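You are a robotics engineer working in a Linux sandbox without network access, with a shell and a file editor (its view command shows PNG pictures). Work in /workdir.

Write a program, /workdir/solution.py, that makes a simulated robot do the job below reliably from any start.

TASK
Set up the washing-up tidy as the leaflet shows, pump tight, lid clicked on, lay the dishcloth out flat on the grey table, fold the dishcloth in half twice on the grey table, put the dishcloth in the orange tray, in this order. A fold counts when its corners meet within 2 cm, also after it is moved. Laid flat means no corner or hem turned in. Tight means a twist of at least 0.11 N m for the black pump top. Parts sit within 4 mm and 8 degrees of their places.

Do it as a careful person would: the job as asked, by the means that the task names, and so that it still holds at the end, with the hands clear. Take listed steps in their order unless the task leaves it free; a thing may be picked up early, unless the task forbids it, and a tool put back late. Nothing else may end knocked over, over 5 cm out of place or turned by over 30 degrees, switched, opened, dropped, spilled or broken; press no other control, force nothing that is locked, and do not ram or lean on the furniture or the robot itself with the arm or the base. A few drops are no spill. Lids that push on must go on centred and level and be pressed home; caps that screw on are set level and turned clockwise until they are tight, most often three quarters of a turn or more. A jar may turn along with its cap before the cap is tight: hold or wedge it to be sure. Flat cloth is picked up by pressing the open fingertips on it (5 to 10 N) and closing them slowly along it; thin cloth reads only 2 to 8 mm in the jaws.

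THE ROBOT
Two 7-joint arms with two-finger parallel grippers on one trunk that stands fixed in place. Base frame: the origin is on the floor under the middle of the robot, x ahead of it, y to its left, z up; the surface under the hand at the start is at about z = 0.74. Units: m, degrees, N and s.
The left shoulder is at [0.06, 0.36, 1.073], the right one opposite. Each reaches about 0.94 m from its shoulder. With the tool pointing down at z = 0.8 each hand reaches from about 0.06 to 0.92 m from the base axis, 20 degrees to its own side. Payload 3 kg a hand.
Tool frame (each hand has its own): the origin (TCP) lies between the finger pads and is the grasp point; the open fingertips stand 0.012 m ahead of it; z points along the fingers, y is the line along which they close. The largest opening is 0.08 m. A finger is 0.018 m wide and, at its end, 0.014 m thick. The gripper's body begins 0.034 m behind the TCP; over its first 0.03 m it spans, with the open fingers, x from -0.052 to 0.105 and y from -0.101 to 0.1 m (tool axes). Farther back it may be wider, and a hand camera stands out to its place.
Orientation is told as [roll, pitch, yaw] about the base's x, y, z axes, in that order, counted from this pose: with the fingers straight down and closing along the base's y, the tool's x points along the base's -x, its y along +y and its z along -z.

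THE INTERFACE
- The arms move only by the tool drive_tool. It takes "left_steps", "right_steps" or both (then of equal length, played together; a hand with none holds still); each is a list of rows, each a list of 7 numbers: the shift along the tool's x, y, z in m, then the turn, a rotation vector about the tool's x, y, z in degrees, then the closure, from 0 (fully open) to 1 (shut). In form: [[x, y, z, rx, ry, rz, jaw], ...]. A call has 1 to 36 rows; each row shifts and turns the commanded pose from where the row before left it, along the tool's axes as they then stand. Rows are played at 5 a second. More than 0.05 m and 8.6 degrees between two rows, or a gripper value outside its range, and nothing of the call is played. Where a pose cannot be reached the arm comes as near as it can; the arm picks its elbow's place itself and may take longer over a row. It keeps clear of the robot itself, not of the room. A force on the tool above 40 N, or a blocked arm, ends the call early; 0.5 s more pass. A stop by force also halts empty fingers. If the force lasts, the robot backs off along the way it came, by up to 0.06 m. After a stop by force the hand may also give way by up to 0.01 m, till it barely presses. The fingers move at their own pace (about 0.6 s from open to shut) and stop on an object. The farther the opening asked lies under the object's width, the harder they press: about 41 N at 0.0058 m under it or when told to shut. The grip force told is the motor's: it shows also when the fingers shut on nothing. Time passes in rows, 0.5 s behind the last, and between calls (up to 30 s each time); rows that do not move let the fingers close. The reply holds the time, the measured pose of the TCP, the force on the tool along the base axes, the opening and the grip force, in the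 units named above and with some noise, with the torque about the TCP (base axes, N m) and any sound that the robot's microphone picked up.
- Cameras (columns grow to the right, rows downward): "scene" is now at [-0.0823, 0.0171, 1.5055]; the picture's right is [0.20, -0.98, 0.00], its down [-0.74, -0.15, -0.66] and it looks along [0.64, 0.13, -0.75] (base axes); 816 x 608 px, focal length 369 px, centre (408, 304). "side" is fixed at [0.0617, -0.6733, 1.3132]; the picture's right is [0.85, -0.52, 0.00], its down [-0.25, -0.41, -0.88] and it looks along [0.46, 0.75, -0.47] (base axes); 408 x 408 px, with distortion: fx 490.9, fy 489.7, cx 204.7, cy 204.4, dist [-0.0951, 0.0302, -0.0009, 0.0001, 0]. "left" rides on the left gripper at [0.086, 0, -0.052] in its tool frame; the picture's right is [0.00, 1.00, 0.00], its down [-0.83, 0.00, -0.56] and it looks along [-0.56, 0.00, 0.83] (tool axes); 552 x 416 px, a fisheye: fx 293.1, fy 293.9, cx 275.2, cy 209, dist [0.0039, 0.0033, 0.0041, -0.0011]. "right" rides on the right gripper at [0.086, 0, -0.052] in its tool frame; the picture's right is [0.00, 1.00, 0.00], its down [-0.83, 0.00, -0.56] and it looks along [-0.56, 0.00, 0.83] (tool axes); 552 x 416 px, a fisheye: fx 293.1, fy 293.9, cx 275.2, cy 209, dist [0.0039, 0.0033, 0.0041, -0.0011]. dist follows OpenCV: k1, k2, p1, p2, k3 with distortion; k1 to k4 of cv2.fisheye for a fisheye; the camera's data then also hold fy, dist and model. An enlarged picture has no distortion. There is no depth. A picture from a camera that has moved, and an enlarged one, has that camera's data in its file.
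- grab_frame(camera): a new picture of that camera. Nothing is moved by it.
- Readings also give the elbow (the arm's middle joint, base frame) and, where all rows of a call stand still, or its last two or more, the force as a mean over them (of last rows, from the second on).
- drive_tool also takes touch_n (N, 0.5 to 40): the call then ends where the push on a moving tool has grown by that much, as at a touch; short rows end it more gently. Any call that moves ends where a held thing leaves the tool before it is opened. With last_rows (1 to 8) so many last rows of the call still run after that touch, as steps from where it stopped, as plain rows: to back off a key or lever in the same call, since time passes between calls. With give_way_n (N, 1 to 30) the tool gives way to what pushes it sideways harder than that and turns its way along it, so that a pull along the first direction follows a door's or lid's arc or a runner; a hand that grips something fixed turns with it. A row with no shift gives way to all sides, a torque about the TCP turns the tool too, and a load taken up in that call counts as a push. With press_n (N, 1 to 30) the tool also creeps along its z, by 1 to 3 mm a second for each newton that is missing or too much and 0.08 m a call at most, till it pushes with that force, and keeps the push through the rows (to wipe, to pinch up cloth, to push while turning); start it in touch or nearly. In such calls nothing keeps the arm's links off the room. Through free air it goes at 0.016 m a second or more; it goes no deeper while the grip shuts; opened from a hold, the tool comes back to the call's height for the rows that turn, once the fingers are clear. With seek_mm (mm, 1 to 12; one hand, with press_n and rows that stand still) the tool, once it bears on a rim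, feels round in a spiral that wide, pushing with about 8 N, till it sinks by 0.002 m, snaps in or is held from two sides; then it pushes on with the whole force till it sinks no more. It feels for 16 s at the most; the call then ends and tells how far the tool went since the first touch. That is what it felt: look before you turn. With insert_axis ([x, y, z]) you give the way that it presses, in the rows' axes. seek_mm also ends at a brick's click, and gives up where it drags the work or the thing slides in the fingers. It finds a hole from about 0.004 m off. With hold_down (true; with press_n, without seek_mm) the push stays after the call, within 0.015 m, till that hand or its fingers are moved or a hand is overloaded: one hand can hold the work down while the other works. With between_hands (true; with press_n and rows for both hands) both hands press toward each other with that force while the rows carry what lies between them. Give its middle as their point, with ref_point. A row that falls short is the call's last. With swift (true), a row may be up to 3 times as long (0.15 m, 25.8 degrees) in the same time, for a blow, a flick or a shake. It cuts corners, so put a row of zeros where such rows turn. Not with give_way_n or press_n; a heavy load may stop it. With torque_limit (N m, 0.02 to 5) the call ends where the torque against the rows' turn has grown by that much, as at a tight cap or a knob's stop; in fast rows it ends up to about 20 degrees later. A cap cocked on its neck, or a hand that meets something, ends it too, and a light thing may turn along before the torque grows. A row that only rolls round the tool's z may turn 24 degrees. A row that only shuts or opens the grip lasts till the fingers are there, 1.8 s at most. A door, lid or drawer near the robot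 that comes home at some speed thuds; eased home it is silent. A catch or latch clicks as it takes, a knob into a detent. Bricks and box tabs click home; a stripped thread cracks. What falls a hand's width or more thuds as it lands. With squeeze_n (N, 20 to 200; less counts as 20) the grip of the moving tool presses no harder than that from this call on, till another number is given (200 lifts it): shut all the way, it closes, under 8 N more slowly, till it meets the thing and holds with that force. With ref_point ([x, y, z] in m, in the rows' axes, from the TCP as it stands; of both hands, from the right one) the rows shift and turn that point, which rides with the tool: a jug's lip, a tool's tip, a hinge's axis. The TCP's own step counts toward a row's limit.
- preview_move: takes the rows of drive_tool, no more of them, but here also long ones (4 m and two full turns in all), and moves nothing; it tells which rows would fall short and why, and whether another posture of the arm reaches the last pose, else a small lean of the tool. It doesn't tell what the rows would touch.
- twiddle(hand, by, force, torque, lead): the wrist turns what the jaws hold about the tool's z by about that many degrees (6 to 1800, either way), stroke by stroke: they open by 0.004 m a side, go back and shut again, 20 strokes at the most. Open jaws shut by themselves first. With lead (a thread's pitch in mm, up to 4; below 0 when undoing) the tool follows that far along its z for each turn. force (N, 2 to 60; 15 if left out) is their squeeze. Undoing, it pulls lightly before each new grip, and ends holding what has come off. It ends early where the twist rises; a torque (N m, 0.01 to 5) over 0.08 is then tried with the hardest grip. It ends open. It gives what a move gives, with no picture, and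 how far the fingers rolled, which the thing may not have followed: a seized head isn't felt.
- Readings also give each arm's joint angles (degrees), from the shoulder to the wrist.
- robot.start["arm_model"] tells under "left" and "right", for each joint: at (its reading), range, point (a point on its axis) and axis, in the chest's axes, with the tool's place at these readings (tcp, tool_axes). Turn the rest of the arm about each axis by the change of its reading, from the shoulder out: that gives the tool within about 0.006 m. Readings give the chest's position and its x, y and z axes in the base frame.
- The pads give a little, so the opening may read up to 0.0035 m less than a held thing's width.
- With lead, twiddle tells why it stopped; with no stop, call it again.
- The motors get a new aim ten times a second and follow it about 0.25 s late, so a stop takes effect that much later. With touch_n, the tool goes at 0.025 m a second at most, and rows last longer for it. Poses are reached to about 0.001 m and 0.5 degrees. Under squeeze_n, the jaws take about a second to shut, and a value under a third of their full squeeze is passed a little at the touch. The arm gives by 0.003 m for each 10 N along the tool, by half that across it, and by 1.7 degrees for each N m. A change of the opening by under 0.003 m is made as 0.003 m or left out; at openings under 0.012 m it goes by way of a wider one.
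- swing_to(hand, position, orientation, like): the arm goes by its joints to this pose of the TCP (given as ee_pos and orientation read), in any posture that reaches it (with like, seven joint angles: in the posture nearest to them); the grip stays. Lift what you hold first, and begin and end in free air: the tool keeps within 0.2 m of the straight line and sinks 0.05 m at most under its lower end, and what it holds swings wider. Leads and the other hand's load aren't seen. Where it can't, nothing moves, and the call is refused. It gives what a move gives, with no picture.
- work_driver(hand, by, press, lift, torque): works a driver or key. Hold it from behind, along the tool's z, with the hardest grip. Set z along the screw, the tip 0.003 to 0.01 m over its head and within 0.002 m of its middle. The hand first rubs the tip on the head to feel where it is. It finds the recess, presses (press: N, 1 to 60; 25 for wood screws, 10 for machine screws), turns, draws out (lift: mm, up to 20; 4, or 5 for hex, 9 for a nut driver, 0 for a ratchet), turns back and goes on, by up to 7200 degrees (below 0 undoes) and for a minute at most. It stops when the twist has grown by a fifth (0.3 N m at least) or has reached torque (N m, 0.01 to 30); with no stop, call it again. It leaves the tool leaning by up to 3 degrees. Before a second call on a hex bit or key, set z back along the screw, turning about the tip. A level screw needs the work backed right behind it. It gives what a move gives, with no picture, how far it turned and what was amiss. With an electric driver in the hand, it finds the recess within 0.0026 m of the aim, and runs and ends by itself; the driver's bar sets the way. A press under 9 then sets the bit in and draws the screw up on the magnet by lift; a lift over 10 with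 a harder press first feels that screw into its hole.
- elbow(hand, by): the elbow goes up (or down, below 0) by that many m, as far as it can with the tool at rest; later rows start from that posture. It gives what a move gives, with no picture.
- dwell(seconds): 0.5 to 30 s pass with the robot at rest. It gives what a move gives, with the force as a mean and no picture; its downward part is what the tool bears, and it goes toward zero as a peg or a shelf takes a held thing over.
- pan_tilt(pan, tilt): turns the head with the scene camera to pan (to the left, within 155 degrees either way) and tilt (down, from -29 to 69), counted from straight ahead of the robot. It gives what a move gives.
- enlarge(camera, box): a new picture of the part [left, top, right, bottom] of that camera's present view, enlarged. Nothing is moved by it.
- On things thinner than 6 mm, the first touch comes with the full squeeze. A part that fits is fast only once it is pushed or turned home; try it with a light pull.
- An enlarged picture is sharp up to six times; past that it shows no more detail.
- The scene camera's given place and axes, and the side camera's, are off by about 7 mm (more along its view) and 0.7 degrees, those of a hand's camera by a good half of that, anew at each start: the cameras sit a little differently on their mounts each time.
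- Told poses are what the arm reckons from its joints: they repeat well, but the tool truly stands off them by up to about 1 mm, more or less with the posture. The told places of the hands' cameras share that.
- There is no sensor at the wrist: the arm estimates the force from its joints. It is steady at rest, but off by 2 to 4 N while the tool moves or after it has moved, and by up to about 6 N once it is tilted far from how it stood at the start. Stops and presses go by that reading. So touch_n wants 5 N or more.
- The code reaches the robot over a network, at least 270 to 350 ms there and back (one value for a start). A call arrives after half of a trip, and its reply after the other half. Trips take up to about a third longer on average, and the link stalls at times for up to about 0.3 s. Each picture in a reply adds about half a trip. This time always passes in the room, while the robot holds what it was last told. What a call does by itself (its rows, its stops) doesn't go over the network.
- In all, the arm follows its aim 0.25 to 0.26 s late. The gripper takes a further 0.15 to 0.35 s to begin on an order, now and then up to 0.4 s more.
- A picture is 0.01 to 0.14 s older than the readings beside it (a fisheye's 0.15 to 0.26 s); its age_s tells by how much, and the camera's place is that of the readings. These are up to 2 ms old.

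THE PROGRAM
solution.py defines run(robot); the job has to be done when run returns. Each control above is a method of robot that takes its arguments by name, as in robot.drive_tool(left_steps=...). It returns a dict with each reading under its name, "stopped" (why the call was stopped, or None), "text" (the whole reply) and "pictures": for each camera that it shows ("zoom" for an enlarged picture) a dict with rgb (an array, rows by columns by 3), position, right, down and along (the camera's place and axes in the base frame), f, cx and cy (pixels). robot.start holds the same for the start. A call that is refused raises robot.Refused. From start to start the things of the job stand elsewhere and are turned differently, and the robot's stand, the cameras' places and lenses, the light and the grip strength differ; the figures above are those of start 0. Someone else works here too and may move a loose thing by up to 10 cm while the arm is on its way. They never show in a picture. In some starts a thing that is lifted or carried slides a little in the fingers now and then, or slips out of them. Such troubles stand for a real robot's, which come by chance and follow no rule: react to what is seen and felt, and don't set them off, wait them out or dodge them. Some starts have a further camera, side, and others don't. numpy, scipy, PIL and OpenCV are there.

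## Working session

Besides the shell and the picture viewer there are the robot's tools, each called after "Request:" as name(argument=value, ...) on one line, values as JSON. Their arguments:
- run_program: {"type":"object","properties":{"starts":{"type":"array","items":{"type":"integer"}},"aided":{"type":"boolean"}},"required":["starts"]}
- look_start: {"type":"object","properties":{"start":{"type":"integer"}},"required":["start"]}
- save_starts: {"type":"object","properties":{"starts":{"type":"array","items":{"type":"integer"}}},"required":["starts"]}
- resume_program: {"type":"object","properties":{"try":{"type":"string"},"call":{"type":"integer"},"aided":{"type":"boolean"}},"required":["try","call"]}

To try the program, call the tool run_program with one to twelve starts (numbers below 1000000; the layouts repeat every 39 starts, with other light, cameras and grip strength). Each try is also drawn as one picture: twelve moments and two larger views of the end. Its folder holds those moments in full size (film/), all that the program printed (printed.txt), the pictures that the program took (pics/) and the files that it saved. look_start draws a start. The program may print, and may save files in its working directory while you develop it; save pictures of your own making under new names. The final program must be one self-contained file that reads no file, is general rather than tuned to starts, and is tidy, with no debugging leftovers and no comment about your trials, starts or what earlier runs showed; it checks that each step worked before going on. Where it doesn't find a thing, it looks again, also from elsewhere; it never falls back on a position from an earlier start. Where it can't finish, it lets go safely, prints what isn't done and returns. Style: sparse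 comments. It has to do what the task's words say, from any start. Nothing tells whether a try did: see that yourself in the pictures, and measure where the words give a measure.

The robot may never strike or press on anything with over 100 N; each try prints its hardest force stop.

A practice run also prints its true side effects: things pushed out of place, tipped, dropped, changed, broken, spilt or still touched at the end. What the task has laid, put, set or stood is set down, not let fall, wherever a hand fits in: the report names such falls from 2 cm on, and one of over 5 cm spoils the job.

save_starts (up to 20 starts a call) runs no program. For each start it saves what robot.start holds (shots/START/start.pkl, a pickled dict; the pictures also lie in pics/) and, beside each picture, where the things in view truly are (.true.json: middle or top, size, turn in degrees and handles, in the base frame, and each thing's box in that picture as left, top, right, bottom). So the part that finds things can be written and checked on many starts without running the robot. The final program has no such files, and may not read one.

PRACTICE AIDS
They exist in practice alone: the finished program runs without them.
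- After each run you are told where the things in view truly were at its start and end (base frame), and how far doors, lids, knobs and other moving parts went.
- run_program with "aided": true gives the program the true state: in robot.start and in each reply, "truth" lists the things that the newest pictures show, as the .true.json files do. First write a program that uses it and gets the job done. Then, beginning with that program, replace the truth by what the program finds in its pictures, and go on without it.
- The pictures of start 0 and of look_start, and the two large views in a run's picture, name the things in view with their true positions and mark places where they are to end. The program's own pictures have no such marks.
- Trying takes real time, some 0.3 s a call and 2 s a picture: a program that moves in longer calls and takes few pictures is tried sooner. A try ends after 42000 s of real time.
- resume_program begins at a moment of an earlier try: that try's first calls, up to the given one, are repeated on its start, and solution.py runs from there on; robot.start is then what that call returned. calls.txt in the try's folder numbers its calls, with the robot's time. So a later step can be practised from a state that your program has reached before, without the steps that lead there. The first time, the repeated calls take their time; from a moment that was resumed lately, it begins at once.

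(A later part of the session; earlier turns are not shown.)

Request:
resume_program(try="011_start93", call=75, aided=true)

```text
start 93: the program ran to its end; ended at 322 s after 112 calls; force stops 0; side effects: none; picture: runs/012_start93/film.png
truly, at the start (base frame, m): tidy base middle [0.658, 0.422, 0.751], turned 93.0 degrees; brown soap bottle middle [0.677, 0.209, 0.789], turned 122.0 degrees; brush dish middle [0.359, 0.453, 0.754], turned -62.0 degrees; steel tin middle [0.353, 0.243, 0.777], turned -118.0 degrees; round pot brush middle [0.458, 0.33, 0.772], turned 173.0 degrees; black pump top middle [0.531, 0.362, 0.791], turned -72.0 degrees; wooden tin lid middle [0.568, 0.229, 0.748], turned -129.0 degrees; dishcloth middle [0.588, -0.006, 0.758], its own corners [[0.544, 0.007, 0.741], [0.516, -0.059, 0.758], [0.601, -0.106, 0.745], [0.689, 0.097, 0.741]], 32% lying open; grey table top [0.648, 0.09, 0.74], turned -90.0 degrees; tray top [0.559, -0.179, 0.744], turned -90.0 degrees; orange tray middle [0.559, -0.179, 0.751], turned -90.0 degrees; pump block middle [0.54, 0.365, 0.768], turned -72.0 degrees; tidy leaflet middle [0.862, 0.232, 0.873], turned -93.0 degrees
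truly, at the end (base frame, m): tidy base middle [0.66, 0.423, 0.751], turned 93.0 degrees; brown soap bottle middle [0.662, 0.351, 0.795], turned -34.0 degrees; brush dish middle [0.359, 0.453, 0.754], turned -62.0 degrees; steel tin middle [0.353, 0.243, 0.777], turned -118.0 degrees; round pot brush middle [0.458, 0.33, 0.772], turned 173.0 degrees; black pump top middle [0.655, 0.345, 0.827], turned -46.0 degrees; wooden tin lid middle [0.568, 0.229, 0.748], turned -129.0 degrees; dishcloth middle [0.588, -0.006, 0.758], its own corners [[0.544, 0.007, 0.741], [0.516, -0.059, 0.758], [0.601, -0.106, 0.745], [0.689, 0.097, 0.741]], 32% lying open; grey table top [0.648, 0.09, 0.74], turned -90.0 degrees; tray top [0.559, -0.179, 0.744], turned -90.0 degrees; pump block middle [0.54, 0.365, 0.768], turned -72.0 degrees; tidy leaflet middle [0.862, 0.232, 0.873], turned -93.0 degrees
```

```bash
cd /workdir; grep CAL runs/012_start93/log.txt; ls runs dev src; wc -l src/*.py dev/*.py
```

```text
CAL 0 T 0.077 +- 0.021 F 0.6 z 0.8480 rel -7.0 [ 0.17  0.13  0.1   0.06  0.07  0.14  0.08 -0.06  0.1 ]
CAL 12 T 0.159 +- 0.025 F 12.1 z 0.8485 rel -10.0 [0.13 0.21 0.14 0.18 0.29 0.15 0.06 0.08 0.16]
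CAL 20 T 0.270 +- 0.021 F 19.8 z 0.8496 rel -12.0 [0.23 0.18 0.29 0.22 0.37 0.31 0.25 0.24 0.3 ]
CAL 28 T 0.259 +- 0.032 F 27.8 z 0.8475 rel -12.0 [0.24 0.19 0.38 0.21 0.12 0.19 0.31 0.35 0.32]
CAL 0 T 0.094 +- 0.019 F 0.8 z 0.8464 rel -12.0 [0.08 0.1  0.06 0.12 0.15 0.07 0.18 0.01 0.06]
CAL 28 T 0.275 +- 0.026 F 27.6 z 0.8480 rel -13.0 [0.17 0.18 0.2  0.3  0.26 0.22 0.4  0.29 0.35]
CAL 20 T 0.130 +- 0.018 F 20.6 z 0.8453 rel -12.0 [0.11 0.08 0.16 0.12 0.19 0.08 0.06 0.16 0.19]
CAL 12 T 0.128 +- 0.030 F 11.9 z 0.8473 rel -12.0 [ 0.12 -0.04  0.25  0.2   0.13  0.06  0.14  0.15  0.13]
dev:
__pycache__
aided.py
asm0.py
build.py
devhead.py
exp1.py
fake.py
kin0.py
lg.sh
lib0.py
mod.py
pic.py
rec.py
sheet.py
truth.py
tw.py
v

runs:
002_start3
003_start3
004_start0
005_start0
005_start1
005_start2
006_start0
006_start117
006_start156
006_start195
006_start234
006_start273
006_start312
006_start351
006_start39
006_start390
006_start429
006_start78
007_start11
007_start128
007_start50
007_start89
008_start15
008_start3
009_start0
009_start3
009_start45
009_start47
010_start1
010_start14
010_start15
010_start4
010_start44
010_start54
010_start93
010_start94
011_start132
011_start15
011_start166
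011_start54
011_start93
012_start93

src:
a_core.py
b_room.py
  415 src/a_core.py
   63 src/b_room.py
   65 dev/aided.py
  176 dev/asm0.py
   14 dev/build.py
   31 dev/devhead.py
   23 dev/exp1.py
   26 dev/fake.py
   18 dev/kin0.py
   93 dev/lib0.py
  738 dev/mod.py
    6 dev/pic.py
    7 dev/rec.py
   17 dev/sheet.py
    7 dev/truth.py
   17 dev/tw.py
 1716 total
```

```bash
cd /workdir; cat src/a_core.py
```

```text
"""Sets up the washing-up tidy, lays the dishcloth flat, folds it twice and puts it in the tray."""
from collections import namedtuple

import cv2
import numpy as np
from scipy import ndimage
from scipy.optimize import least_squares
from scipy.spatial.transform import Rotation

TABLE = 0.74
UP = np.array([0.0, 0.0, 1.0])
OPEN = 0.08
GIVE = 0.00045  # m per N that the arm yields downward


class Trouble(Exception):
    """A step did not work out."""


# ---------------------------------------------------------------- geometry

def vec(*parts):
    return np.hstack(parts).astype(float)


def norm(v):
    return np.linalg.norm(v, axis=-1)


def unit(v):
    return v / np.maximum(norm(v), 1e-12)[..., None]


def wrap(angle, period=360.0):
    return (angle + period / 2) % period - period / 2


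def heading(angle):
    a = np.radians(angle)
    return np.stack([np.cos(a), np.sin(a), np.zeros_like(a)], -1)


def bearing(v):
    return np.degrees(np.arctan2(v[..., 1], v[..., 0]))


def at_height(p, z):
    return vec(p[:2], z)


def spin(rotvec):
    return Rotation.from_rotvec(rotvec, degrees=True).as_matrix()


def spin_of(matrix):
    return Rotation.from_matrix(matrix).as_rotvec(degrees=True)


def tool_axes(yaw, pitch=0.0, roll=0.0):
    return Rotation.from_euler('xyz', [roll, pitch, yaw], degrees=True).as_matrix() * [-1, 1, -1]


def apply(matrix, v):
    return (matrix @ v[..., None])[..., 0]


def lattice(*ranges):
    return np.stack(np.meshgrid(*ranges, indexing='ij'), -1).reshape(-1, len(ranges))


def balls(points, radius=0.0):
    points = np.atleast_2d(points)
    return np.c_[points, np.full(len(points), radius)]


# ---------------------------------------------------------------- obstacles

def box(centre, size, axes=np.eye(3)):
    def distance(points):
        d = np.abs((points - centre) @ axes) - np.asarray(size) / 2
        return norm(np.maximum(d, 0)) + np.minimum(d.max(-1), 0)
    return distance


def cylinder(foot, axis, radius, low, high):
    def distance(points):
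        d = points - foot
        along = d @ axis
        across = np.sqrt(np.maximum((d * d).sum(-1) - along ** 2, 0)) - radius
        beyond = np.maximum(low - along, along - high)
        return np.hypot(np.maximum(across, 0), np.maximum(beyond, 0)) + np.minimum(np.maximum(across, beyond), 0)
    return distance


def half_space(point, normal):
    return lambda points: (points - point) @ normal


def cluster(spheres):
    def distance(points):
        squares = (points ** 2).sum(-1)[..., None] - 2 * points @ spheres[:, :3].T + (spheres[:, :3] ** 2).sum(-1)
        return (np.sqrt(np.maximum(squares, 0)) - spheres[:, 3]).min(-1)
    return distance


def clearance(solids, spheres):
    """Least distance of each set of spheres (..., n, 4) from the solids."""
    least = np.full(spheres.shape[:-2], 1.0)
    for solid in solids:
        least = np.minimum(least, (solid(spheres[..., :3]) - spheres[..., 3]).min(-1))
    return least


def carried(spheres, pos, axes):
    centres = spheres[:, :3] @ np.swapaxes(axes, -1, -2) + pos[..., None, :]
    return np.concatenate([centres, np.broadcast_to(spheres[:, 3:], centres.shape[:-1] + (1,))], -1)


def finger_spheres(gap):
    outline = [(0, 0.012), (0.014, 0.012), (0, -0.002), (0.016, -0.002), (0.021, -0.014), (0.027, -0.027)]
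    return balls([(x, side * (gap / 2 + y), z) for side in (-1, 1) for x in (-0.009, 0, 0.009) for y, z in outline])


PALM = np.vstack([
    balls(lattice([-0.012, 0.012], np.linspace(-0.093, 0.093, 15), [-0.043]), 0.009),
    balls(lattice([0], np.linspace(-0.082, 0.082, 7), [-0.062, -0.09]), 0.022),
    balls(lattice([-0.043], [-0.008, 0.008], [-0.051, -0.073]), 0.01),
    balls([(0.094, 0, -0.062)], 0.021),
    balls(np.linspace((0.03, 0, -0.09), (0.075, 0, -0.07), 5), 0.009),
    balls(lattice([0], [0], [-0.125, -0.155, -0.2]), 0.046),
    balls(lattice([0], [-0.075, 0.075], [-0.13]), 0.026)])


# ---------------------------------------------------------------- kinematics

class Chain:
    """Kinematics of one arm, for many postures at once (angles in degrees)."""

    def __init__(self, model, chest, chest_axes, side):
        frame = np.array(chest_axes, float).T
        self.at = np.array(model['at'], float)
        self.low, self.high = np.array(model['range'], float).T
        self.points = np.array(model['point']) @ frame.T + chest
        self.axes = unit(np.array(model['axis']) @ frame.T)
        self.tcp = frame @ model['tcp'] + chest
        self.tool = Rotation.from_matrix(frame @ np.array(model['tool_axes']).T).as_matrix()
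        shoulder, _, upper, elbow, wrist, _, last = self.points
        ahead = self.axes[4] * np.sign(self.axes[4] @ (wrist - elbow))
        inward = -side * self.axes[5]
        self.flesh = {
            2: np.vstack([balls(np.linspace(shoulder, upper, 4)[1:], 0.075), balls(elbow + side * 0.05 * self.axes[3], 0.066)]),
            3: np.vstack([balls(elbow - side * 0.05 * self.axes[3], 0.066), balls(wrist - 0.37 * ahead, 0.07)]),
            4: np.vstack([balls([wrist - d * ahead for d in (0.3, 0.24)], 0.064),
                          balls([wrist - d * ahead + s * inward for d, s in ((0.18, 0.04), (0.12, 0.07), (0.06, 0.08), (0, 0.07))], 0.052)]),
            5: np.vstack([balls(wrist, 0.056), balls(last - 0.045 * self.tool[:, 2], 0.05)])}

    def links(self, q):
        turn, shift, frames = np.eye(3), np.zeros(3), []
        for i in range(7):
            a = np.radians(q[..., i] - self.at[i])[..., None, None]
            k = np.cross(np.eye(3), self.axes[i])
            step = np.eye(3) + np.sin(a) * k + (1 - np.cos(a)) * (k @ k)
            shift = shift + apply(turn, self.points[i] - step @ self.points[i])
            turn = turn @ step
            frames.append((turn, shift))
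        return frames

    def pose(self, q):
        turn, shift = self.links(q)[-1]
        return turn @ self.tcp + shift, turn @ self.tool

    def spheres(self, q):
        frames = self.links(q)
        return np.concatenate([carried(s, frames[i][1], frames[i][0]) for i, s in self.flesh.items()], -2)

    def approach(self, q, pos, axes, rounds, swivel=None):
        """Least joint motion toward the pose; with swivel, the elbow goes that far out of the arm's upright plane."""
        for _ in range(rounds):
            frames = self.links(q)
            points = np.stack([turn @ p + shift for (turn, shift), p in zip(frames, self.points)], -2)
            hinges = np.stack([turn @ a for (turn, _), a in zip(frames, self.axes)], -2)
            turn, shift = frames[-1]
            now = turn @ self.tcp + shift
            twist = 0.5 * np.cross(turn @ self.tool, axes, axis=-2).sum(-1)
            error = np.concatenate([pos - now, 0.3 * twist], -1)
            slope = np.concatenate([np.cross(hinges, now[..., None, :] - points), 0.3 * hinges], -1)
            if swivel is not None:
                across = unit(np.cross(UP, points[..., 4, :] - self.points[0]))
                out = ((points[..., 3, :] - self.points[0]) * across).sum(-1)
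                lever = (np.cross(hinges, points[..., 3:4, :] - points) * across[..., None, :]).sum(-1) * (np.arange(7) < 3)
                error = np.concatenate([error, 0.3 * (swivel - out)[..., None]], -1)
                slope = np.concatenate([slope, 0.3 * lever[..., None]], -1)
            damped = np.swapaxes(slope, -1, -2) @ slope + 2e-5 * np.eye(error.shape[-1])
            step = np.degrees(slope @ np.linalg.solve(damped, error[..., None]))[..., 0]
            q = q + step / np.maximum(np.abs(step).max(-1, keepdims=True) / 25, 1)
        return q

    def solve(self, pos, axes, swivel):
        wrist = pos - 0.207 * axes[..., 2] - self.points[0]
        q = np.zeros(pos.shape[:-1] + (7,)) + [0, 0, 0, 120, 0, 60, 0]
        q[..., 0] = bearing(wrist) * self.axes[0, 2]
        q[..., 1] = np.interp(norm(wrist[..., :2]), [0.3, 0.55, 0.8], [-35, 5, 65])
        q[..., 3] = np.interp(norm(wrist), [0.3, 0.55, 0.8], [165, 125, 45])
        for _ in range(2):
            turn, _ = self.links(q)[-1]
            now = turn @ self.tool
            rest = np.swapaxes(now, -1, -2) @ axes
            roll = np.degrees(np.arctan2(rest[..., 1, 0] - rest[..., 0, 1], rest[..., 0, 0] + rest[..., 1, 1]))
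            q[..., 6] += roll * np.sign(self.axes[6] @ self.tool[:, 2])
            q = self.approach(q, pos, axes, 9, swivel)
        middle = (self.low + self.high) / 2
        return self.approach(middle + wrap(q - middle), pos, axes, 3)

    def follow(self, q, positions, axes):
        """Postures along a path (first index), and for each step whether the arm gets there in comfort."""
        path = []
        for p, a in zip(positions, axes):
            q = self.approach(q, p, a, 3)
            path.append(q)
        path = np.array(path)
        p, a = self.pose(path)
        reached = (norm(p - positions) < 0.001) & (np.abs(a - axes).max((-1, -2)) < 0.01)
        return path, reached & (self.leeway(path) > 3) & (path[..., 3] > 30)

    def leeway(self, q):
        return np.minimum(q - self.low, self.high - q).min(-1)


# ---------------------------------------------------------------- the robot

Pose = namedtuple('Pose', 'pos axes')
Station = namedtuple('Station', 'cost pos axes above q room tag')


class Hand:
    def __init__(self, body, name, side):
        start = body.robot.start
        self.body, self.name, self.side = body, name, side
        self.chain = Chain(start['arm_model'][name], np.array(start['chest position']), start['chest axes'], side)
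        self.load = np.zeros((0, 4))
        self.read(start)
        self.aim = Pose(self.pos, self.axes)
        self.jaw = 1.0 if start[name + '_grasp_force'] > 5 else float(np.clip(1 - self.gap / OPEN, 0, 1))

    def read(self, reply):
        if self.name + '_ee_pos' in reply:
            self.pos, angles, self.force, self.torque, self.q = (
                np.array(reply[f'{self.name}_{key}'], float) for key in ('ee_pos', 'orientation', 'ft_force', 'ft_torque', 'joint angles'))
            self.axes = tool_axes(*angles[::-1])
            self.gap = reply[self.name + '_finger_gap']

    @property
    def other(self):
        return self.body.right if self.side > 0 else self.body.left

    def spheres(self, q, load=None):
        load = self.load if load is None else load
        own = np.vstack([PALM, finger_spheres(self.gap), load])
        return np.concatenate([self.chain.spheres(q), carried(own, *self.chain.pose(q))], -2)

    def bulk(self):
        coarse = np.vstack([PALM[PALM[:, 3] > 0.02], balls(lattice([0], [-0.04, 0, 0.04], [-0.015]), 0.03)])
        return cluster(np.vstack([self.chain.spheres(self.q), carried(coarse, self.pos, self.axes)]))

    def stations(self, options, solids, gap, rise, margin=0.003, load=None, near=(), keep=40):
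        """Ranks tool poses (pos, axes, cost, tag) that can be reached straight down from `rise` above.

        The solids in `near` only have to clear the palm and the arm.
        """
        pos, axes, cost = (np.array([o[i] for o in options], float) for i in range(3))
        fingers = finger_spheres(gap) if load is None else np.vstack([finger_spheres(gap), load])
        solids, near = list(solids), list(near)
        room = clearance(solids + near, carried(PALM, pos, axes))
        for share in (0, 0.15, 0.4, 1):
            ok = room > margin
            lifted = pos[ok] + share * rise * UP
            room[ok] = np.minimum(room[ok], clearance(solids, carried(fingers, lifted, axes[ok])))
            if share:
                room[ok] = np.minimum(room[ok], clearance(solids + near, carried(PALM, lifted, axes[ok])))
        wrist = norm(pos - 0.207 * axes[..., 2] - self.chain.points[0])
        usable = np.flatnonzero((room > margin) & (wrist < 0.81))
        order = usable[np.argsort((cost + crowding(room))[usable])]
        found = []
        for first in range(0, len(order), keep):
            swivels = -self.side * np.array([0, 0.07, 0.15, -0.07])
            index = np.repeat(order[first:first + keep], len(swivels))
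            swivel = np.tile(swivels, len(index) // len(swivels))
            heights = np.linspace(0, rise, 2 + int(rise / 0.03))[:, None, None] * UP
            q = self.chain.solve(pos[index], axes[index], swivel)
            path, fine = self.chain.follow(q, pos[index] + heights, np.broadcast_to(axes[index], (len(heights),) + axes[index].shape))
            arm_room = clearance(solids + near + [self.other.bulk()], self.chain.spheres(path)).min(0)
            hand_room = clearance([self.other.bulk()], carried(PALM, pos[index] + heights, axes[index])).min(0)
            strain = (np.maximum(15 - self.chain.leeway(path).min(0), 0) / 10 + np.maximum(12 - np.abs(path[..., 5]).min(0), 0) / 6
                      + np.maximum(45 - path[..., 3].min(0), 0) / 15 + np.abs(path[-1] - self.q).max(-1) / 300 + np.abs(q[:, 2]) / 200)
            total = cost[index] + crowding(room[index]) + crowding(np.minimum(arm_room, hand_room) / 2) + strain
            for k in np.flatnonzero(fine.all(0) & (arm_room > margin + 0.003) & (hand_room > 0.01)):
                i = index[k]
                found.append(Station(total[k], pos[i], axes[i], pos[i] + rise * UP, path[-1, k], room[i], options[i][3]))
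            if len(found) > 5:
                break
        return sorted(found, key=lambda s: s.cost)

    def swing_room(self, start, end, solids, level):
        """Clearance of a move by the joints, or -1 if it strays or tips what is held."""
        q = np.linspace(start, end, 3 + int(np.abs(end - start).max() / 4))
        pos, axes = self.chain.pose(q)
        line = np.linspace(pos[0], pos[-1], 20)
        stray = norm(pos[:, None] - line).min(1).max() > 0.17 or pos[:, 2].min() < min(pos[0, 2], pos[-1, 2]) - 0.04
        if stray or (level and (axes[:, 2] @ axes[0, 2]).min() < np.cos(np.radians(level))):
            return -1
        room = clearance(solids, self.spheres(q))
        needed = np.minimum(np.minimum(room[0] + 0.002 * np.arange(len(q)), room[-1] + 0.002 * np.arange(len(q))[::-1]) - 0.003, 0.025)
        return (room - needed).min()

    def route(self, goal, solids, level=None):
        solids = list(solids) + [self.other.bulk()]
        if self.swing_room(self.q, goal, solids, level) > 0:
            return [goal]
        (start_pos, start_axes), (end_pos, end_axes) = self.chain.pose(self.q), self.chain.pose(goal)
        random = np.random.default_rng(0)
        for attempt in range(60):
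            count = 1 + attempt % 3
            shares = (np.arange(count) + random.uniform(0.2, 0.8, count) if attempt > 2 else np.arange(count) + 0.5) / count
            q = self.q + shares[:, None] * (goal - self.q)
            pos = start_pos + shares[:, None] * (end_pos - start_pos)
            pos = pos + [0, -0.03 * self.side, 0.03] + random.uniform(-1, 1, (count, 3)) * min(0.004 * attempt, 0.12) + 0.002 * attempt * UP
            axes = self.chain.pose(q)[1]
            if level:
                lean = np.cross(apply(axes, start_axes[2]), UP)
                axes = spin(np.degrees(np.arcsin(np.clip(norm(lean), 0, 1)))[:, None] * unit(lean)) @ axes
            q = self.chain.approach(q, pos, axes, 8)
            stops = [self.q, *q, goal]
            if self.chain.leeway(q).min() > 3 and all(self.swing_room(a, b, solids, level) > 0 for a, b in zip(stops, stops[1:])):
                return stops[1:]
        return None

    def swing(self, stations, solids, level=None):
        """Goes above the first of the stations to which there is a free way."""
        for station in stations[:8]:
            route = self.route(station.q, solids, level)
            if route is None:
                continue
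            try:
                for q in route:
                    pos, axes = (station.above, station.axes) if q is route[-1] else self.chain.pose(q)
                    angles = Rotation.from_matrix(axes * [-1, 1, -1]).as_euler('xyz', degrees=True)
                    reply = self.body.call('swing_to', hand=self.name, position=pos.tolist(), orientation=angles.tolist(), like=q.tolist())
                    self.aim = Pose(self.pos, self.axes) if reply['stopped'] else Pose(pos, axes)
                    if reply['stopped']:
                        raise Trouble(f'the {self.name} arm was stopped: {reply["stopped"]}')
                return station
            except self.body.robot.Refused as e:
                log('   REFUSED', e)  #DEV
                continue
        raise Trouble(f'there is no free way for the {self.name} arm')

    def rows(self, poses):
        rows = []
        for pos, axes, jaw in poses:
            rows.append([*((pos - self.aim.pos) @ self.aim.axes).tolist(), *spin_of(self.aim.axes.T @ axes).tolist(), float(jaw)])
            self.aim, self.jaw = Pose(pos, axes), float(jaw)
        return rows

    def resync(self, stopped, pressed):
        """Rows count from the commanded pose, which stops and presses shift."""
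        if stopped:
            self.aim = Pose(self.pos, self.axes)
        elif pressed:
            self.aim = Pose(self.pos - GIVE * self.force[2] * UP, self.aim.axes)
        elif norm(self.force) < 7 and (norm(self.aim.pos - self.pos) > 0.002 or norm(spin_of(self.aim.axes @ self.axes.T)) > 1.5):
            self.aim = Pose(self.pos, self.axes)

    def path(self, pos=None, axes=None, step=0.03, turn=7.0, count=1, start=None):
        start = start or self.aim
        shift = np.zeros(3) if pos is None else pos - start[0]
        rotvec = np.zeros(3) if axes is None else spin_of(axes @ start[1].T)
        count = int(max(count, np.ceil(norm(shift) / step), np.ceil(norm(rotvec) / turn)))
        return [(start[0] + s * shift, spin(s * rotvec) @ start[1], self.jaw) for s in np.arange(1, count + 1) / count]

    def move(self, pos=None, axes=None, step=0.03, turn=7.0, count=1, **options):
        return self.body.play({self: self.path(pos, axes, step, turn, count)}, **options)

    def set_gap(self, gap, **options):
        self.jaw = float(np.clip(1 - gap / OPEN, 0, 1))
        return self.move(**options)

    def press(self, force, rows, **options):
        return self.move(count=rows, press_n=force, insert_axis=(-UP @ self.axes).tolist(), **options)


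def crowding(room):
    return 3 * np.exp(-np.maximum(room, 0) / 0.007)


class Body:
    def __init__(self, robot):
        self.robot = robot
        self.left, self.right = Hand(self, 'left', 1), Hand(self, 'right', -1)

    def call(self, control, **arguments):
        reply = getattr(self.robot, control)(**arguments)
        self.left.read(reply)
        self.right.read(reply)
        trace(self, control, arguments, reply)  #DEV
        return reply

    def play(self, paths, **options):
        rows = {hand.name + '_steps': hand.rows(poses) for hand, poses in paths.items()}
        for first in range(0, len(next(iter(rows.values()))), 36):
            reply = self.call('drive_tool', **{key: r[first:first + 36] for key, r in rows.items()}, **options)
            if reply['stopped']:
                break
        for hand in paths:
            hand.resync(reply['stopped'], 'press_n' in options)
        return reply
```

```bash
cd /workdir; cat src/b_room.py; cat dev/asm0.py; cat dev/aided.py dev/devhead.py dev/build.py
```

```text
# ---------------------------------------------------------------- the things

# Round parts as stacked cylinders (radius, from, to) on their own z axis; the pump's spout lies along its x.
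ROUND = {
    'bottle': [(0.025, 0, 0.076), (0.02, 0.076, 0.082), (0.013, 0.082, 0.098)],
    'dish': [(0.028, 0, 0.028)],
    'brush': [(0.0235, 0, 0.03), (0.016, 0.03, 0.064)],
    'tin': [(0.022, 0, 0.075)],
    'lid': [(0.0225, 0, 0.017)],
    'pump': [(0.003, 0, 0.05), (0.017, 0.05, 0.0675), (0.01, 0.0675, 0.09)]}
BOXES = {'base': (0.216, 0.08, 0.022), 'block': (0.048, 0.048, 0.056), 'tray': (0.19, 0.24, 0.022)}
WELLS = {'bottle': (-0.07, 0.026), 'dish': (0.0, 0.029), 'tin': (0.07, 0.023)}
WELL_FLOOR = 0.006
COLLAR = 0.059


def upright(pos, yaw=0.0):
    return Pose(np.array(pos, float), spin(yaw * UP))


def on(pose, local):
    return pose.pos + np.asarray(local, float) @ pose.axes.T


def solids_of(name, pose):
    if name in BOXES:
        return [box(on(pose, UP * BOXES[name][2] / 2), BOXES[name], pose.axes)]
    if name == 'leaflet':
        return [box(on(pose, (0.096, 0, 0.1325)), (0.012, 0.43, 0.335), pose.axes @ spin([0, 36, 0]))]
    solids = [cylinder(pose.pos, pose.axes[:, 2], *part) for part in ROUND[name]]
    if name == 'pump':
        solids.append(box(on(pose, (0.02, 0, 0.0833)), (0.028, 0.007, 0.007), pose.axes))
    return solids


def spheres_of(name, pose):
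    rims = [(r * np.cos(a), r * np.sin(a), z) for r, *ends in ROUND[name] for z in ends for a in np.arange(8) * np.pi / 4]
    return balls(on(pose, rims), 0.002)


class Room:
    """What is known of where things are."""

    def __init__(self):
        self.things = {}
        self.wall = None
        self.front = None
        self.cloth = np.zeros((0, 4))

    def solids(self, *without):
        solids = [half_space(TABLE * UP, UP), half_space(vec(0, self.wall, 0), vec(0, -1, 0)),
                  half_space(vec(self.front + 0.705, 0, 0), vec(-1, 0, 0)),
                  box(vec(self.front + 0.4, self.wall - 1.4, 0.5), (0.9, 1.0, 0.86)),
                  cylinder(vec(-0.1, 0, 0), UP, 0.13, 0, 1.7)]
        if len(self.cloth) and 'cloth' not in without:
            solids.append(cluster(self.cloth))
        return solids + [s for name, pose in self.things.items() if name not in without for s in solids_of(name, pose)]

    def seat(self, name):
        if name in WELLS:
            return on(self.things['base'], (WELLS[name][0], 0, WELL_FLOOR))
        holder, height = {'pump': ('bottle', 0.036), 'brush': ('dish', 0.004), 'lid': ('tin', 0.069)}[name]
        return self.things[holder].pos + height * UP
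# Grip heights over the part's foot, and how far the foot goes into its seat.
GRIPS = {'bottle': (0.069, 0.074), 'dish': (0.029,), 'brush': (0.052,), 'tin': (0.052, 0.062), 'lid': (0.0185,)}
WIDTH = {'bottle': 0.05, 'dish': 0.056, 'brush': 0.032, 'tin': 0.044, 'lid': 0.045, 'pump': 0.034}
SINK = {'bottle': 0.016, 'dish': 0.016, 'brush': 0.024, 'tin': 0.016, 'lid': 0.006}
YAWS = np.arange(-180, 180, 10.0)
RISE = 0.12


class Assembly:
    def __init__(self, body, room, eyes):
        self.body, self.room, self.eyes, self.hand = body, room, eyes, body.left

    def park(self, hand, pos):
        options = [(vec(pos), tool_axes(yaw), abs(yaw) / 50, None) for yaw in (0, -20, 20)]
        hand.swing(hand.stations(options, self.room.solids(), hand.gap, 0.0), self.room.solids())

    def stations_at(self, name, foot, pitch, gap, heights, rise=RISE, holder=None):
        options = [(foot + h * UP, tool_axes(yaw, pitch), 30 * (h - heights[0]), (pitch, h)) for yaw in YAWS for h in heights]
        near = solids_of(name, upright(foot))
        return self.hand.stations(options, self.room.solids(name, holder), gap, rise, near=near, margin=0.0005 if holder else 0.003)

    def plan_carry(self, name):
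        best = None
        for pitch in (0, 10, -10, 20, -20, 30, -30, 40, -40):
            if best and best[0] < abs(pitch) / 10:
                break
            for h in GRIPS[name]:
                h += 0.009 * abs(np.sin(np.radians(pitch))) * (name in ('dish', 'lid'))
                picks = self.stations_at(name, self.room.things[name].pos, pitch, min(WIDTH[name] + 0.02, OPEN), [h])
                puts = picks and self.put_stations(name, pitch, h)
                if puts:
                    cost = abs(pitch) / 10 + picks[0].cost + puts[0].cost + 30 * (h - GRIPS[name][0])
                    if not best or cost < best[0]:
                        best = cost, picks
        if not best:
            raise Trouble(f'the {name} cannot be reached')
        log('plan', name, round(best[0], 2), best[1][0].tag, 'room %.4f' % best[1][0].room, np.round(best[1][0].q))
        return best[1]

    def put_stations(self, name, pitch, h):
        holder = {'brush': 'dish', 'lid': 'tin'}.get(name, 'base')
        return self.stations_at(name, self.room.seat(name), pitch, WIDTH[name] + 0.008, [h], holder=holder)

    def pick(self, name, stations):
        hand, room = self.hand, self.room
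        hand.set_gap(min(WIDTH[name] + 0.02, OPEN))
        station = hand.swing(stations, room.solids())
        was = room.things[name]
        self.eyes.look()
        hand.move(station.pos + 0.06 * UP, touch_n=8)
        self.eyes.look()
        if norm(room.things[name].pos - was.pos) > 0.004:
            hand.move(station.above)
            return None
        if hand.move(station.pos, touch_n=8)['stopped']:
            raise Trouble('touched')
        hand.set_gap(0)
        show(name)
        hand.move(station.above, step=0.02)
        show(name)
        self.held = Pose((was.pos - station.pos) @ station.axes, station.axes.T @ was.axes)
        hand.load = spheres_of(name, self.held)
        room.things.pop(name)
        return station

    def put(self, name, station):
        hand, room = self.hand, self.room
        station = hand.swing(self.put_stations(name, *station.tag), room.solids(), level=12)
        self.eyes.look(); show(name); room.things.pop(name, None)
        pos = room.seat(name) + station.tag[1] * UP
        hand.move(pos + (SINK[name] + 0.012) * UP, station.axes)
        hand.move(pos - 0.006 * UP, touch_n=6, step=0.004)
        log('   short by %.4f' % (hand.pos[2] - pos[2]))
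        if hand.pos[2] - pos[2] > 0.003:
            hand.press(10, 10, seek_mm=4)
            log('   short by %.4f' % (hand.pos[2] - pos[2]))
        if name == 'lid':
            for f in (10, 20, 30):
                hand.press(f, 10); show(name, 'tin')
            hand.move(hand.pos + 0.01 * UP, step=0.002); show(name, 'tin')
            hand.move(pos - 0.006 * UP, touch_n=6, step=0.004)
        hand.set_gap(WIDTH[name] + 0.008)
        hand.load = np.zeros((0, 4))
        hand.move(hand.pos + RISE * UP)
        self.eyes.look(); show(name, 'base')

    def carry(self, name):
        station = None
        while not station:
            station = self.pick(name, self.plan_carry(name))
        self.put(name, station)

    def collar_grips(self, pose, pitch, yaws=YAWS):
        return [(on(pose, (0, 0, 0.062)), pose.axes @ tool_axes(yaw, pitch), 0, (pitch, yaw)) for yaw in yaws]

    def pump_puts(self, pitch, yaw):
        options = [self.collar_grips(upright(self.room.seat('pump'), y), pitch, [yaw])[0] for y in YAWS]
        return self.hand.stations(options, self.room.solids('pump', 'bottle'), 0.06, 0.09, near=solids_of('bottle', self.room.things['bottle']))

    def plan_pump(self):
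        pump, best = self.room.things['pump'], None
        lying = pump.axes[2, 2] < 0.7
        level = bearing(np.cross(UP, pump.axes[:, 2]) @ pump.axes) + 90
        for pitch in (45, 35, 55, -45, -35, -55, 25) if lying else (0, 15, -15, 30, -30):
            if best and best[0] < 5:
                break
            options = self.collar_grips(pump, pitch, (level, level + 180) if lying else [y for y in YAWS if abs(wrap(y, 180)) <= 5])
            picks = self.hand.stations(options, self.room.solids('pump'), 0.054, RISE, near=solids_of('pump', pump), margin=0.0015)
            puts = picks and self.pump_puts(*picks[0].tag)
            log('   pump pitch', pitch, picks and picks[0].cost, puts and puts[0].cost)
            if puts and (not best or picks[0].cost + puts[0].cost < best[0]):
                best = picks[0].cost + puts[0].cost, picks
        if not best:
            raise Trouble('the pump cannot be reached')
        log('plan', 'pump', round(best[0], 2), best[1][0].tag, 'room %.4f' % best[1][0].room, np.round(best[1][0].q))
        return best[1]

    def fit_pump(self):
        hand, room = self.hand, self.room
        station = None
        while not station:
            station = self.pick('pump', self.plan_pump())
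        station = hand.swing(self.pump_puts(*station.tag), room.solids())
        self.eyes.look(); show('pump', 'bottle'); room.things.pop('pump', None)
        hand.move(station.pos - 0.02 * UP, touch_n=5, step=0.004); show('pump', 'bottle')
        self.eyes.look()
        hand.press(8, 6); show('pump', 'bottle')
        if abs(station.tag[0]) > 20:
            hand.set_gap(0.06); show('pump', 'bottle')
            hand.load = np.zeros((0, 4))
            hand.move(hand.pos + 0.09 * UP)
            self.eyes.look(); show('pump', 'bottle')
            pump = room.things['pump']
            pump = upright(at_height(room.things['bottle'].pos, pump.pos[2]), bearing(pump.axes[:, 0]))
            options = self.collar_grips(pump, 0, [y for y in YAWS if abs(wrap(y, 180)) <= 5])
            station = hand.swing(hand.stations(options, room.solids('pump', 'bottle'), 0.06, 0.08), room.solids())
            self.eyes.look()
            hand.move(station.pos, touch_n=6)
            hand.set_gap(0); show('pump', 'bottle')
        mode = start_no() // 39
        top = hand.pos + 0.003 * UP
        hand.move(top - 0.003 * UP); hand.set_gap(0.07)
        start = spin(45 * UP) @ hand.aim.axes
        for stroke in range(9 if mode in (0, 4) else 7):
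            top = top - 0.0005 * UP * (stroke < 5)
            hand.move(top, start, turn=8); hand.set_gap(0)
            force = (10, 10, 10, 10, 10, 10, 16, 22, 28)[stroke] if mode in (0, 4) else 22
            hand.move(top - GIVE * force * UP)
            if mode in (0, 4):
                for k in range(1 if stroke < 4 else 4):
                    hand.move(axes=spin((-90 if stroke < 4 else -22.5) * UP) @ hand.aim.axes, turn=5)
            elif mode == 3 and stroke >= 4:
                log(self.body.call('twiddle', hand='left', by=40, torque=0.15, force=40, lead=2.5)['text'][-400:]); show('pump', 'bottle')
                hand.resync(True, False)
            else:
                hand.move(axes=spin(-90 * UP) @ hand.aim.axes, turn=5, torque_limit={1: 0.12, 2: 0.2, 3: 0.3}[mode])
            hand.move(top); hand.set_gap(0.07)
        hand.set_gap(OPEN)
        hand.move(hand.pos + 0.09 * UP)
        self.eyes.look(); show('pump', 'bottle', 'base')


def run(robot):
    body, room = Body(robot), Room()
    eyes = TrueEyes(body, room)
    job = Assembly(body, room, eyes)
    try:
        job.park(body.right, (0.38, -0.4, 1.1))
        job.park(body.left, (0.42, 0.3, 1.1))
        eyes.look('scene'); eyes.look()
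        if start_no() % 39 in (4, 14):
            job.carry('tin'); job.carry('lid')
        else:
            job.carry('bottle'); job.fit_pump()
    except Trouble as e:
        log('TROUBLE', e); print('TROUBLE', e)
NAMES = {'tidy base': 'base', 'brown soap bottle': 'bottle', 'black pump top': 'pump', 'pump block': 'block', 'brush dish': 'dish',
         'round pot brush': 'brush', 'steel tin': 'tin', 'wooden tin lid': 'lid', 'orange tray': 'tray', 'tidy leaflet': 'leaflet'}


def project(p, X):
    d = np.asarray(X, float) - p['position']; x = d @ p['right']; y = d @ p['down']; z = d @ p['along']
    if p.get('model') == 'fisheye':
        r = np.hypot(x, y) + 1e-12; t = np.arctan2(r, z); k = p['dist']; t2 = t * t
        s = t * (1 + t2 * (k[0] + t2 * (k[1] + t2 * (k[2] + t2 * k[3])))) / r
    else: s = 1 / np.maximum(z, 1e-6)
    return np.stack([p['cx'] + p['f'] * x * s, p['cy'] + p.get('fy', p['f']) * y * s], -1)


class TrueEyes:
    def __init__(self, body, room):
        self.body, self.room = body, room
        self.side = None
        self.take(body.robot.start, body.robot.start['pictures'].get('left') if body.robot.start.get('pictures') else None)

    def look(self, camera='left'):
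        r = self.body.call('grab_frame', camera=camera)
        self.take(r, r['pictures'][camera] if camera == 'left' else None)
        return r['pictures'][camera]

    def take(self, reply, pic):
        room = self.room
        for t in reply.get('truth', []):
            _LOG['truth'][t['name']] = t
            if t['name'] == 'grey table':
                room.wall, room.front = t['top'][1] + 0.459, t['top'][0] - 0.3525
                room.things.setdefault('leaflet', upright((t['top'][0] + 0.096, t['top'][1] + 0.17, TABLE)))
            if t['name'] == 'dishcloth':
                c = np.array(t['centre']); room.cloth = balls([vec(c[:2] + d, t['top_z'] - 0.06) for d in lattice([-0.03, 0.03], [-0.03, 0.03])], 0.06)
            n = NAMES.get(t['name'])
            if n is None: continue
            c = np.array(t['centre'])
            if n == 'leaflet':
                room.things[n] = upright(at_height(c, TABLE) - 0.0965 * heading(t['yaw'] + 90), t['yaw'] + 90)
            elif n == 'pump':
                if t['tilt'] < 20:
                    s = heading(t['yaw'] - 90)
                    room.things[n] = upright(c - 0.0085 * s - 0.045 * UP, t['yaw'] - 90)
                else:
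                    el = np.radians(90 - t['tilt'])
                    a = heading(t['yaw'] - 90) * np.cos(el) + UP * np.sin(el)
                    best = []
                    for sg in (1, -1):
                        s = sg * heading(t['yaw']) * np.cos(np.radians(24)) - UP * np.sin(np.radians(24))
                        s = unit(s - a * (s @ a))
                        P = Pose(c - 0.0085 * s - 0.045 * a, np.c_[s, np.cross(a, s), a])
                        v = 0
                        if pic is not None:
                            uv = project(pic, on(P, [(0.02, 0, 0.0833), (0.028, 0, 0.0833), (0, 0, 0.085), (0, 0, 0.06), (-0.012, 0, 0.06), (0.012, 0, 0.06)])).astype(int)
                            im = pic['rgb']; v = im[np.clip(uv[:, 1], 0, im.shape[0] - 1), np.clip(uv[:, 0], 0, im.shape[1] - 1)].mean()
                            v -= im[np.clip(project(pic, on(P, [(0, 0, 0.01), (0, 0, 0.025)])).astype(int)[:, 1], 0, im.shape[0] - 1), np.clip(project(pic, on(P, [(0, 0, 0.01), (0, 0, 0.025)])).astype(int)[:, 0], 0, im.shape[1] - 1)].mean() * 0.5
                        best.append((v, sg, P))
                    if pic is not None or n not in room.things:
                        room.things[n] = min(best, key=lambda b: b[0])[2]
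            else:
                room.things[n] = upright(c - t['size'][2] / 2 * UP, t['yaw'])


def show(*names):
    for k, t in _LOG['truth'].items():
        if NAMES.get(k) in names: log('   TRUE', NAMES[k], t['centre'], 'yaw', t['yaw'], 'tilt', t['tilt'], t['foot_top_z'], {a: b for a, b in t.items() if a not in ('name', 'centre', 'size', 'yaw', 'tilt', 'foot_top_z', 'box')} or '')
import os, sys, time, pickle
_LOG = {'f': None, 't0': time.time(), 'n': 0, 'truth': {}, 'rec': []}
def log(*a):
    if _LOG['f'] is None:
        _LOG['f'] = open('log.txt', 'w', buffering=1) if 'runs' in os.getcwd() else sys.stdout
        np.set_printoptions(precision=4, suppress=True, linewidth=220)
    print(*a, file=_LOG['f'])
def start_no():
    return int(os.getcwd().split('start')[-1].split('_')[0])
def trace(body, control, arguments, reply):
    _LOG['n'] += 1
    for t in reply.get('truth', []) or []:
        _LOG['truth'][t['name']] = t
    opts = {k: (np.round(v, 3).tolist() if isinstance(v, (list, float)) else v) for k, v in arguments.items() if not k.endswith('_steps') and k not in ('like', 'position', 'orientation', 'hand', 'insert_axis')}
    hands = [h for h in (body.left, body.right) if h.name + '_steps' in arguments or arguments.get('hand') == h.name]
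    n = [len(v) for k, v in arguments.items() if k.endswith('_steps')][:1]
    known = ('stopped', 'text', 't', 'chest position', 'chest axes', 'head pan, tilt', 'pictures', 'truth', 'taken')
    extra = {k: v for k, v in reply.items() if k not in known and not k.startswith(('left', 'right', 'stopped'))}
    s = ' '.join('%s%s o%s F%s T%s g%.4f' % (h.name[0].upper(), h.pos.tolist(), reply[h.name + '_orientation'], h.force.tolist(), np.round(h.torque, 2).tolist(), h.gap) for h in hands if h.name + '_ee_pos' in reply)
    extra.update({k[-10:]: v for k, v in reply.items() if k.endswith('mean force') and any(k.startswith(h.name) for h in hands) and 'press_n' in arguments})
    log('  #%d t%.1f %s%s %s %s %s %s' % (_LOG['n'], reply.get('t', -1), control[:5], n or '', opts or '', s.replace(', ', ','), 'STOP:' + reply['stopped'].split('; the comm')[0].replace('stopped in ', '').replace('the force on the tool changed by as much as was asked', 'touch') if reply.get('stopped') else '', extra or ''))
    _LOG['rec'].append((control, arguments, {k: v for k, v in reply.items() if k != 'pictures'}))
    if 'runs' in os.getcwd():
        with open('rec.pkl', 'ab') as f: pickle.dump(_LOG['rec'][-1], f)
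def resumed(robot):
    """Fills in what a resumed start lacks; tells whether this is a resumed run."""
    if 'arm_model' in robot.start and robot.start.get('t', 0) == 0: return False
    s = pickle.load(open('/workdir/shots/0/start.pkl', 'rb'))
    log('resumed with', [k for k in robot.start if not k.startswith(('left', 'right'))])
    robot.start.setdefault('arm_model', s['arm_model'])
    return True
"""build.py [final] parts...: concatenates src parts into solution.py (or dev/mod.py with 'mod')."""
import sys,re
args=sys.argv[1:]
final='final' in args; mod='mod' in args
parts=[a for a in args if a not in('final','mod')]
out=[]
for i,p in enumerate(parts):
    s=open('/workdir/'+p).read().strip('\n')
    if final:
        s=re.sub(r'(?ms)^ *#DEV\{.*?#DEV\}\n?','',s)
        s='\n'.join(l for l in s.split('\n') if '#DEV' not in l).replace(' as e:',':')
    out.append(s)
    if i==0 and not final: out.append(open('/workdir/dev/devhead.py').read())
open('/workdir/dev/mod.py' if mod else '/workdir/solution.py','w').write('\n\n\n'.join(out)+'\n')
```

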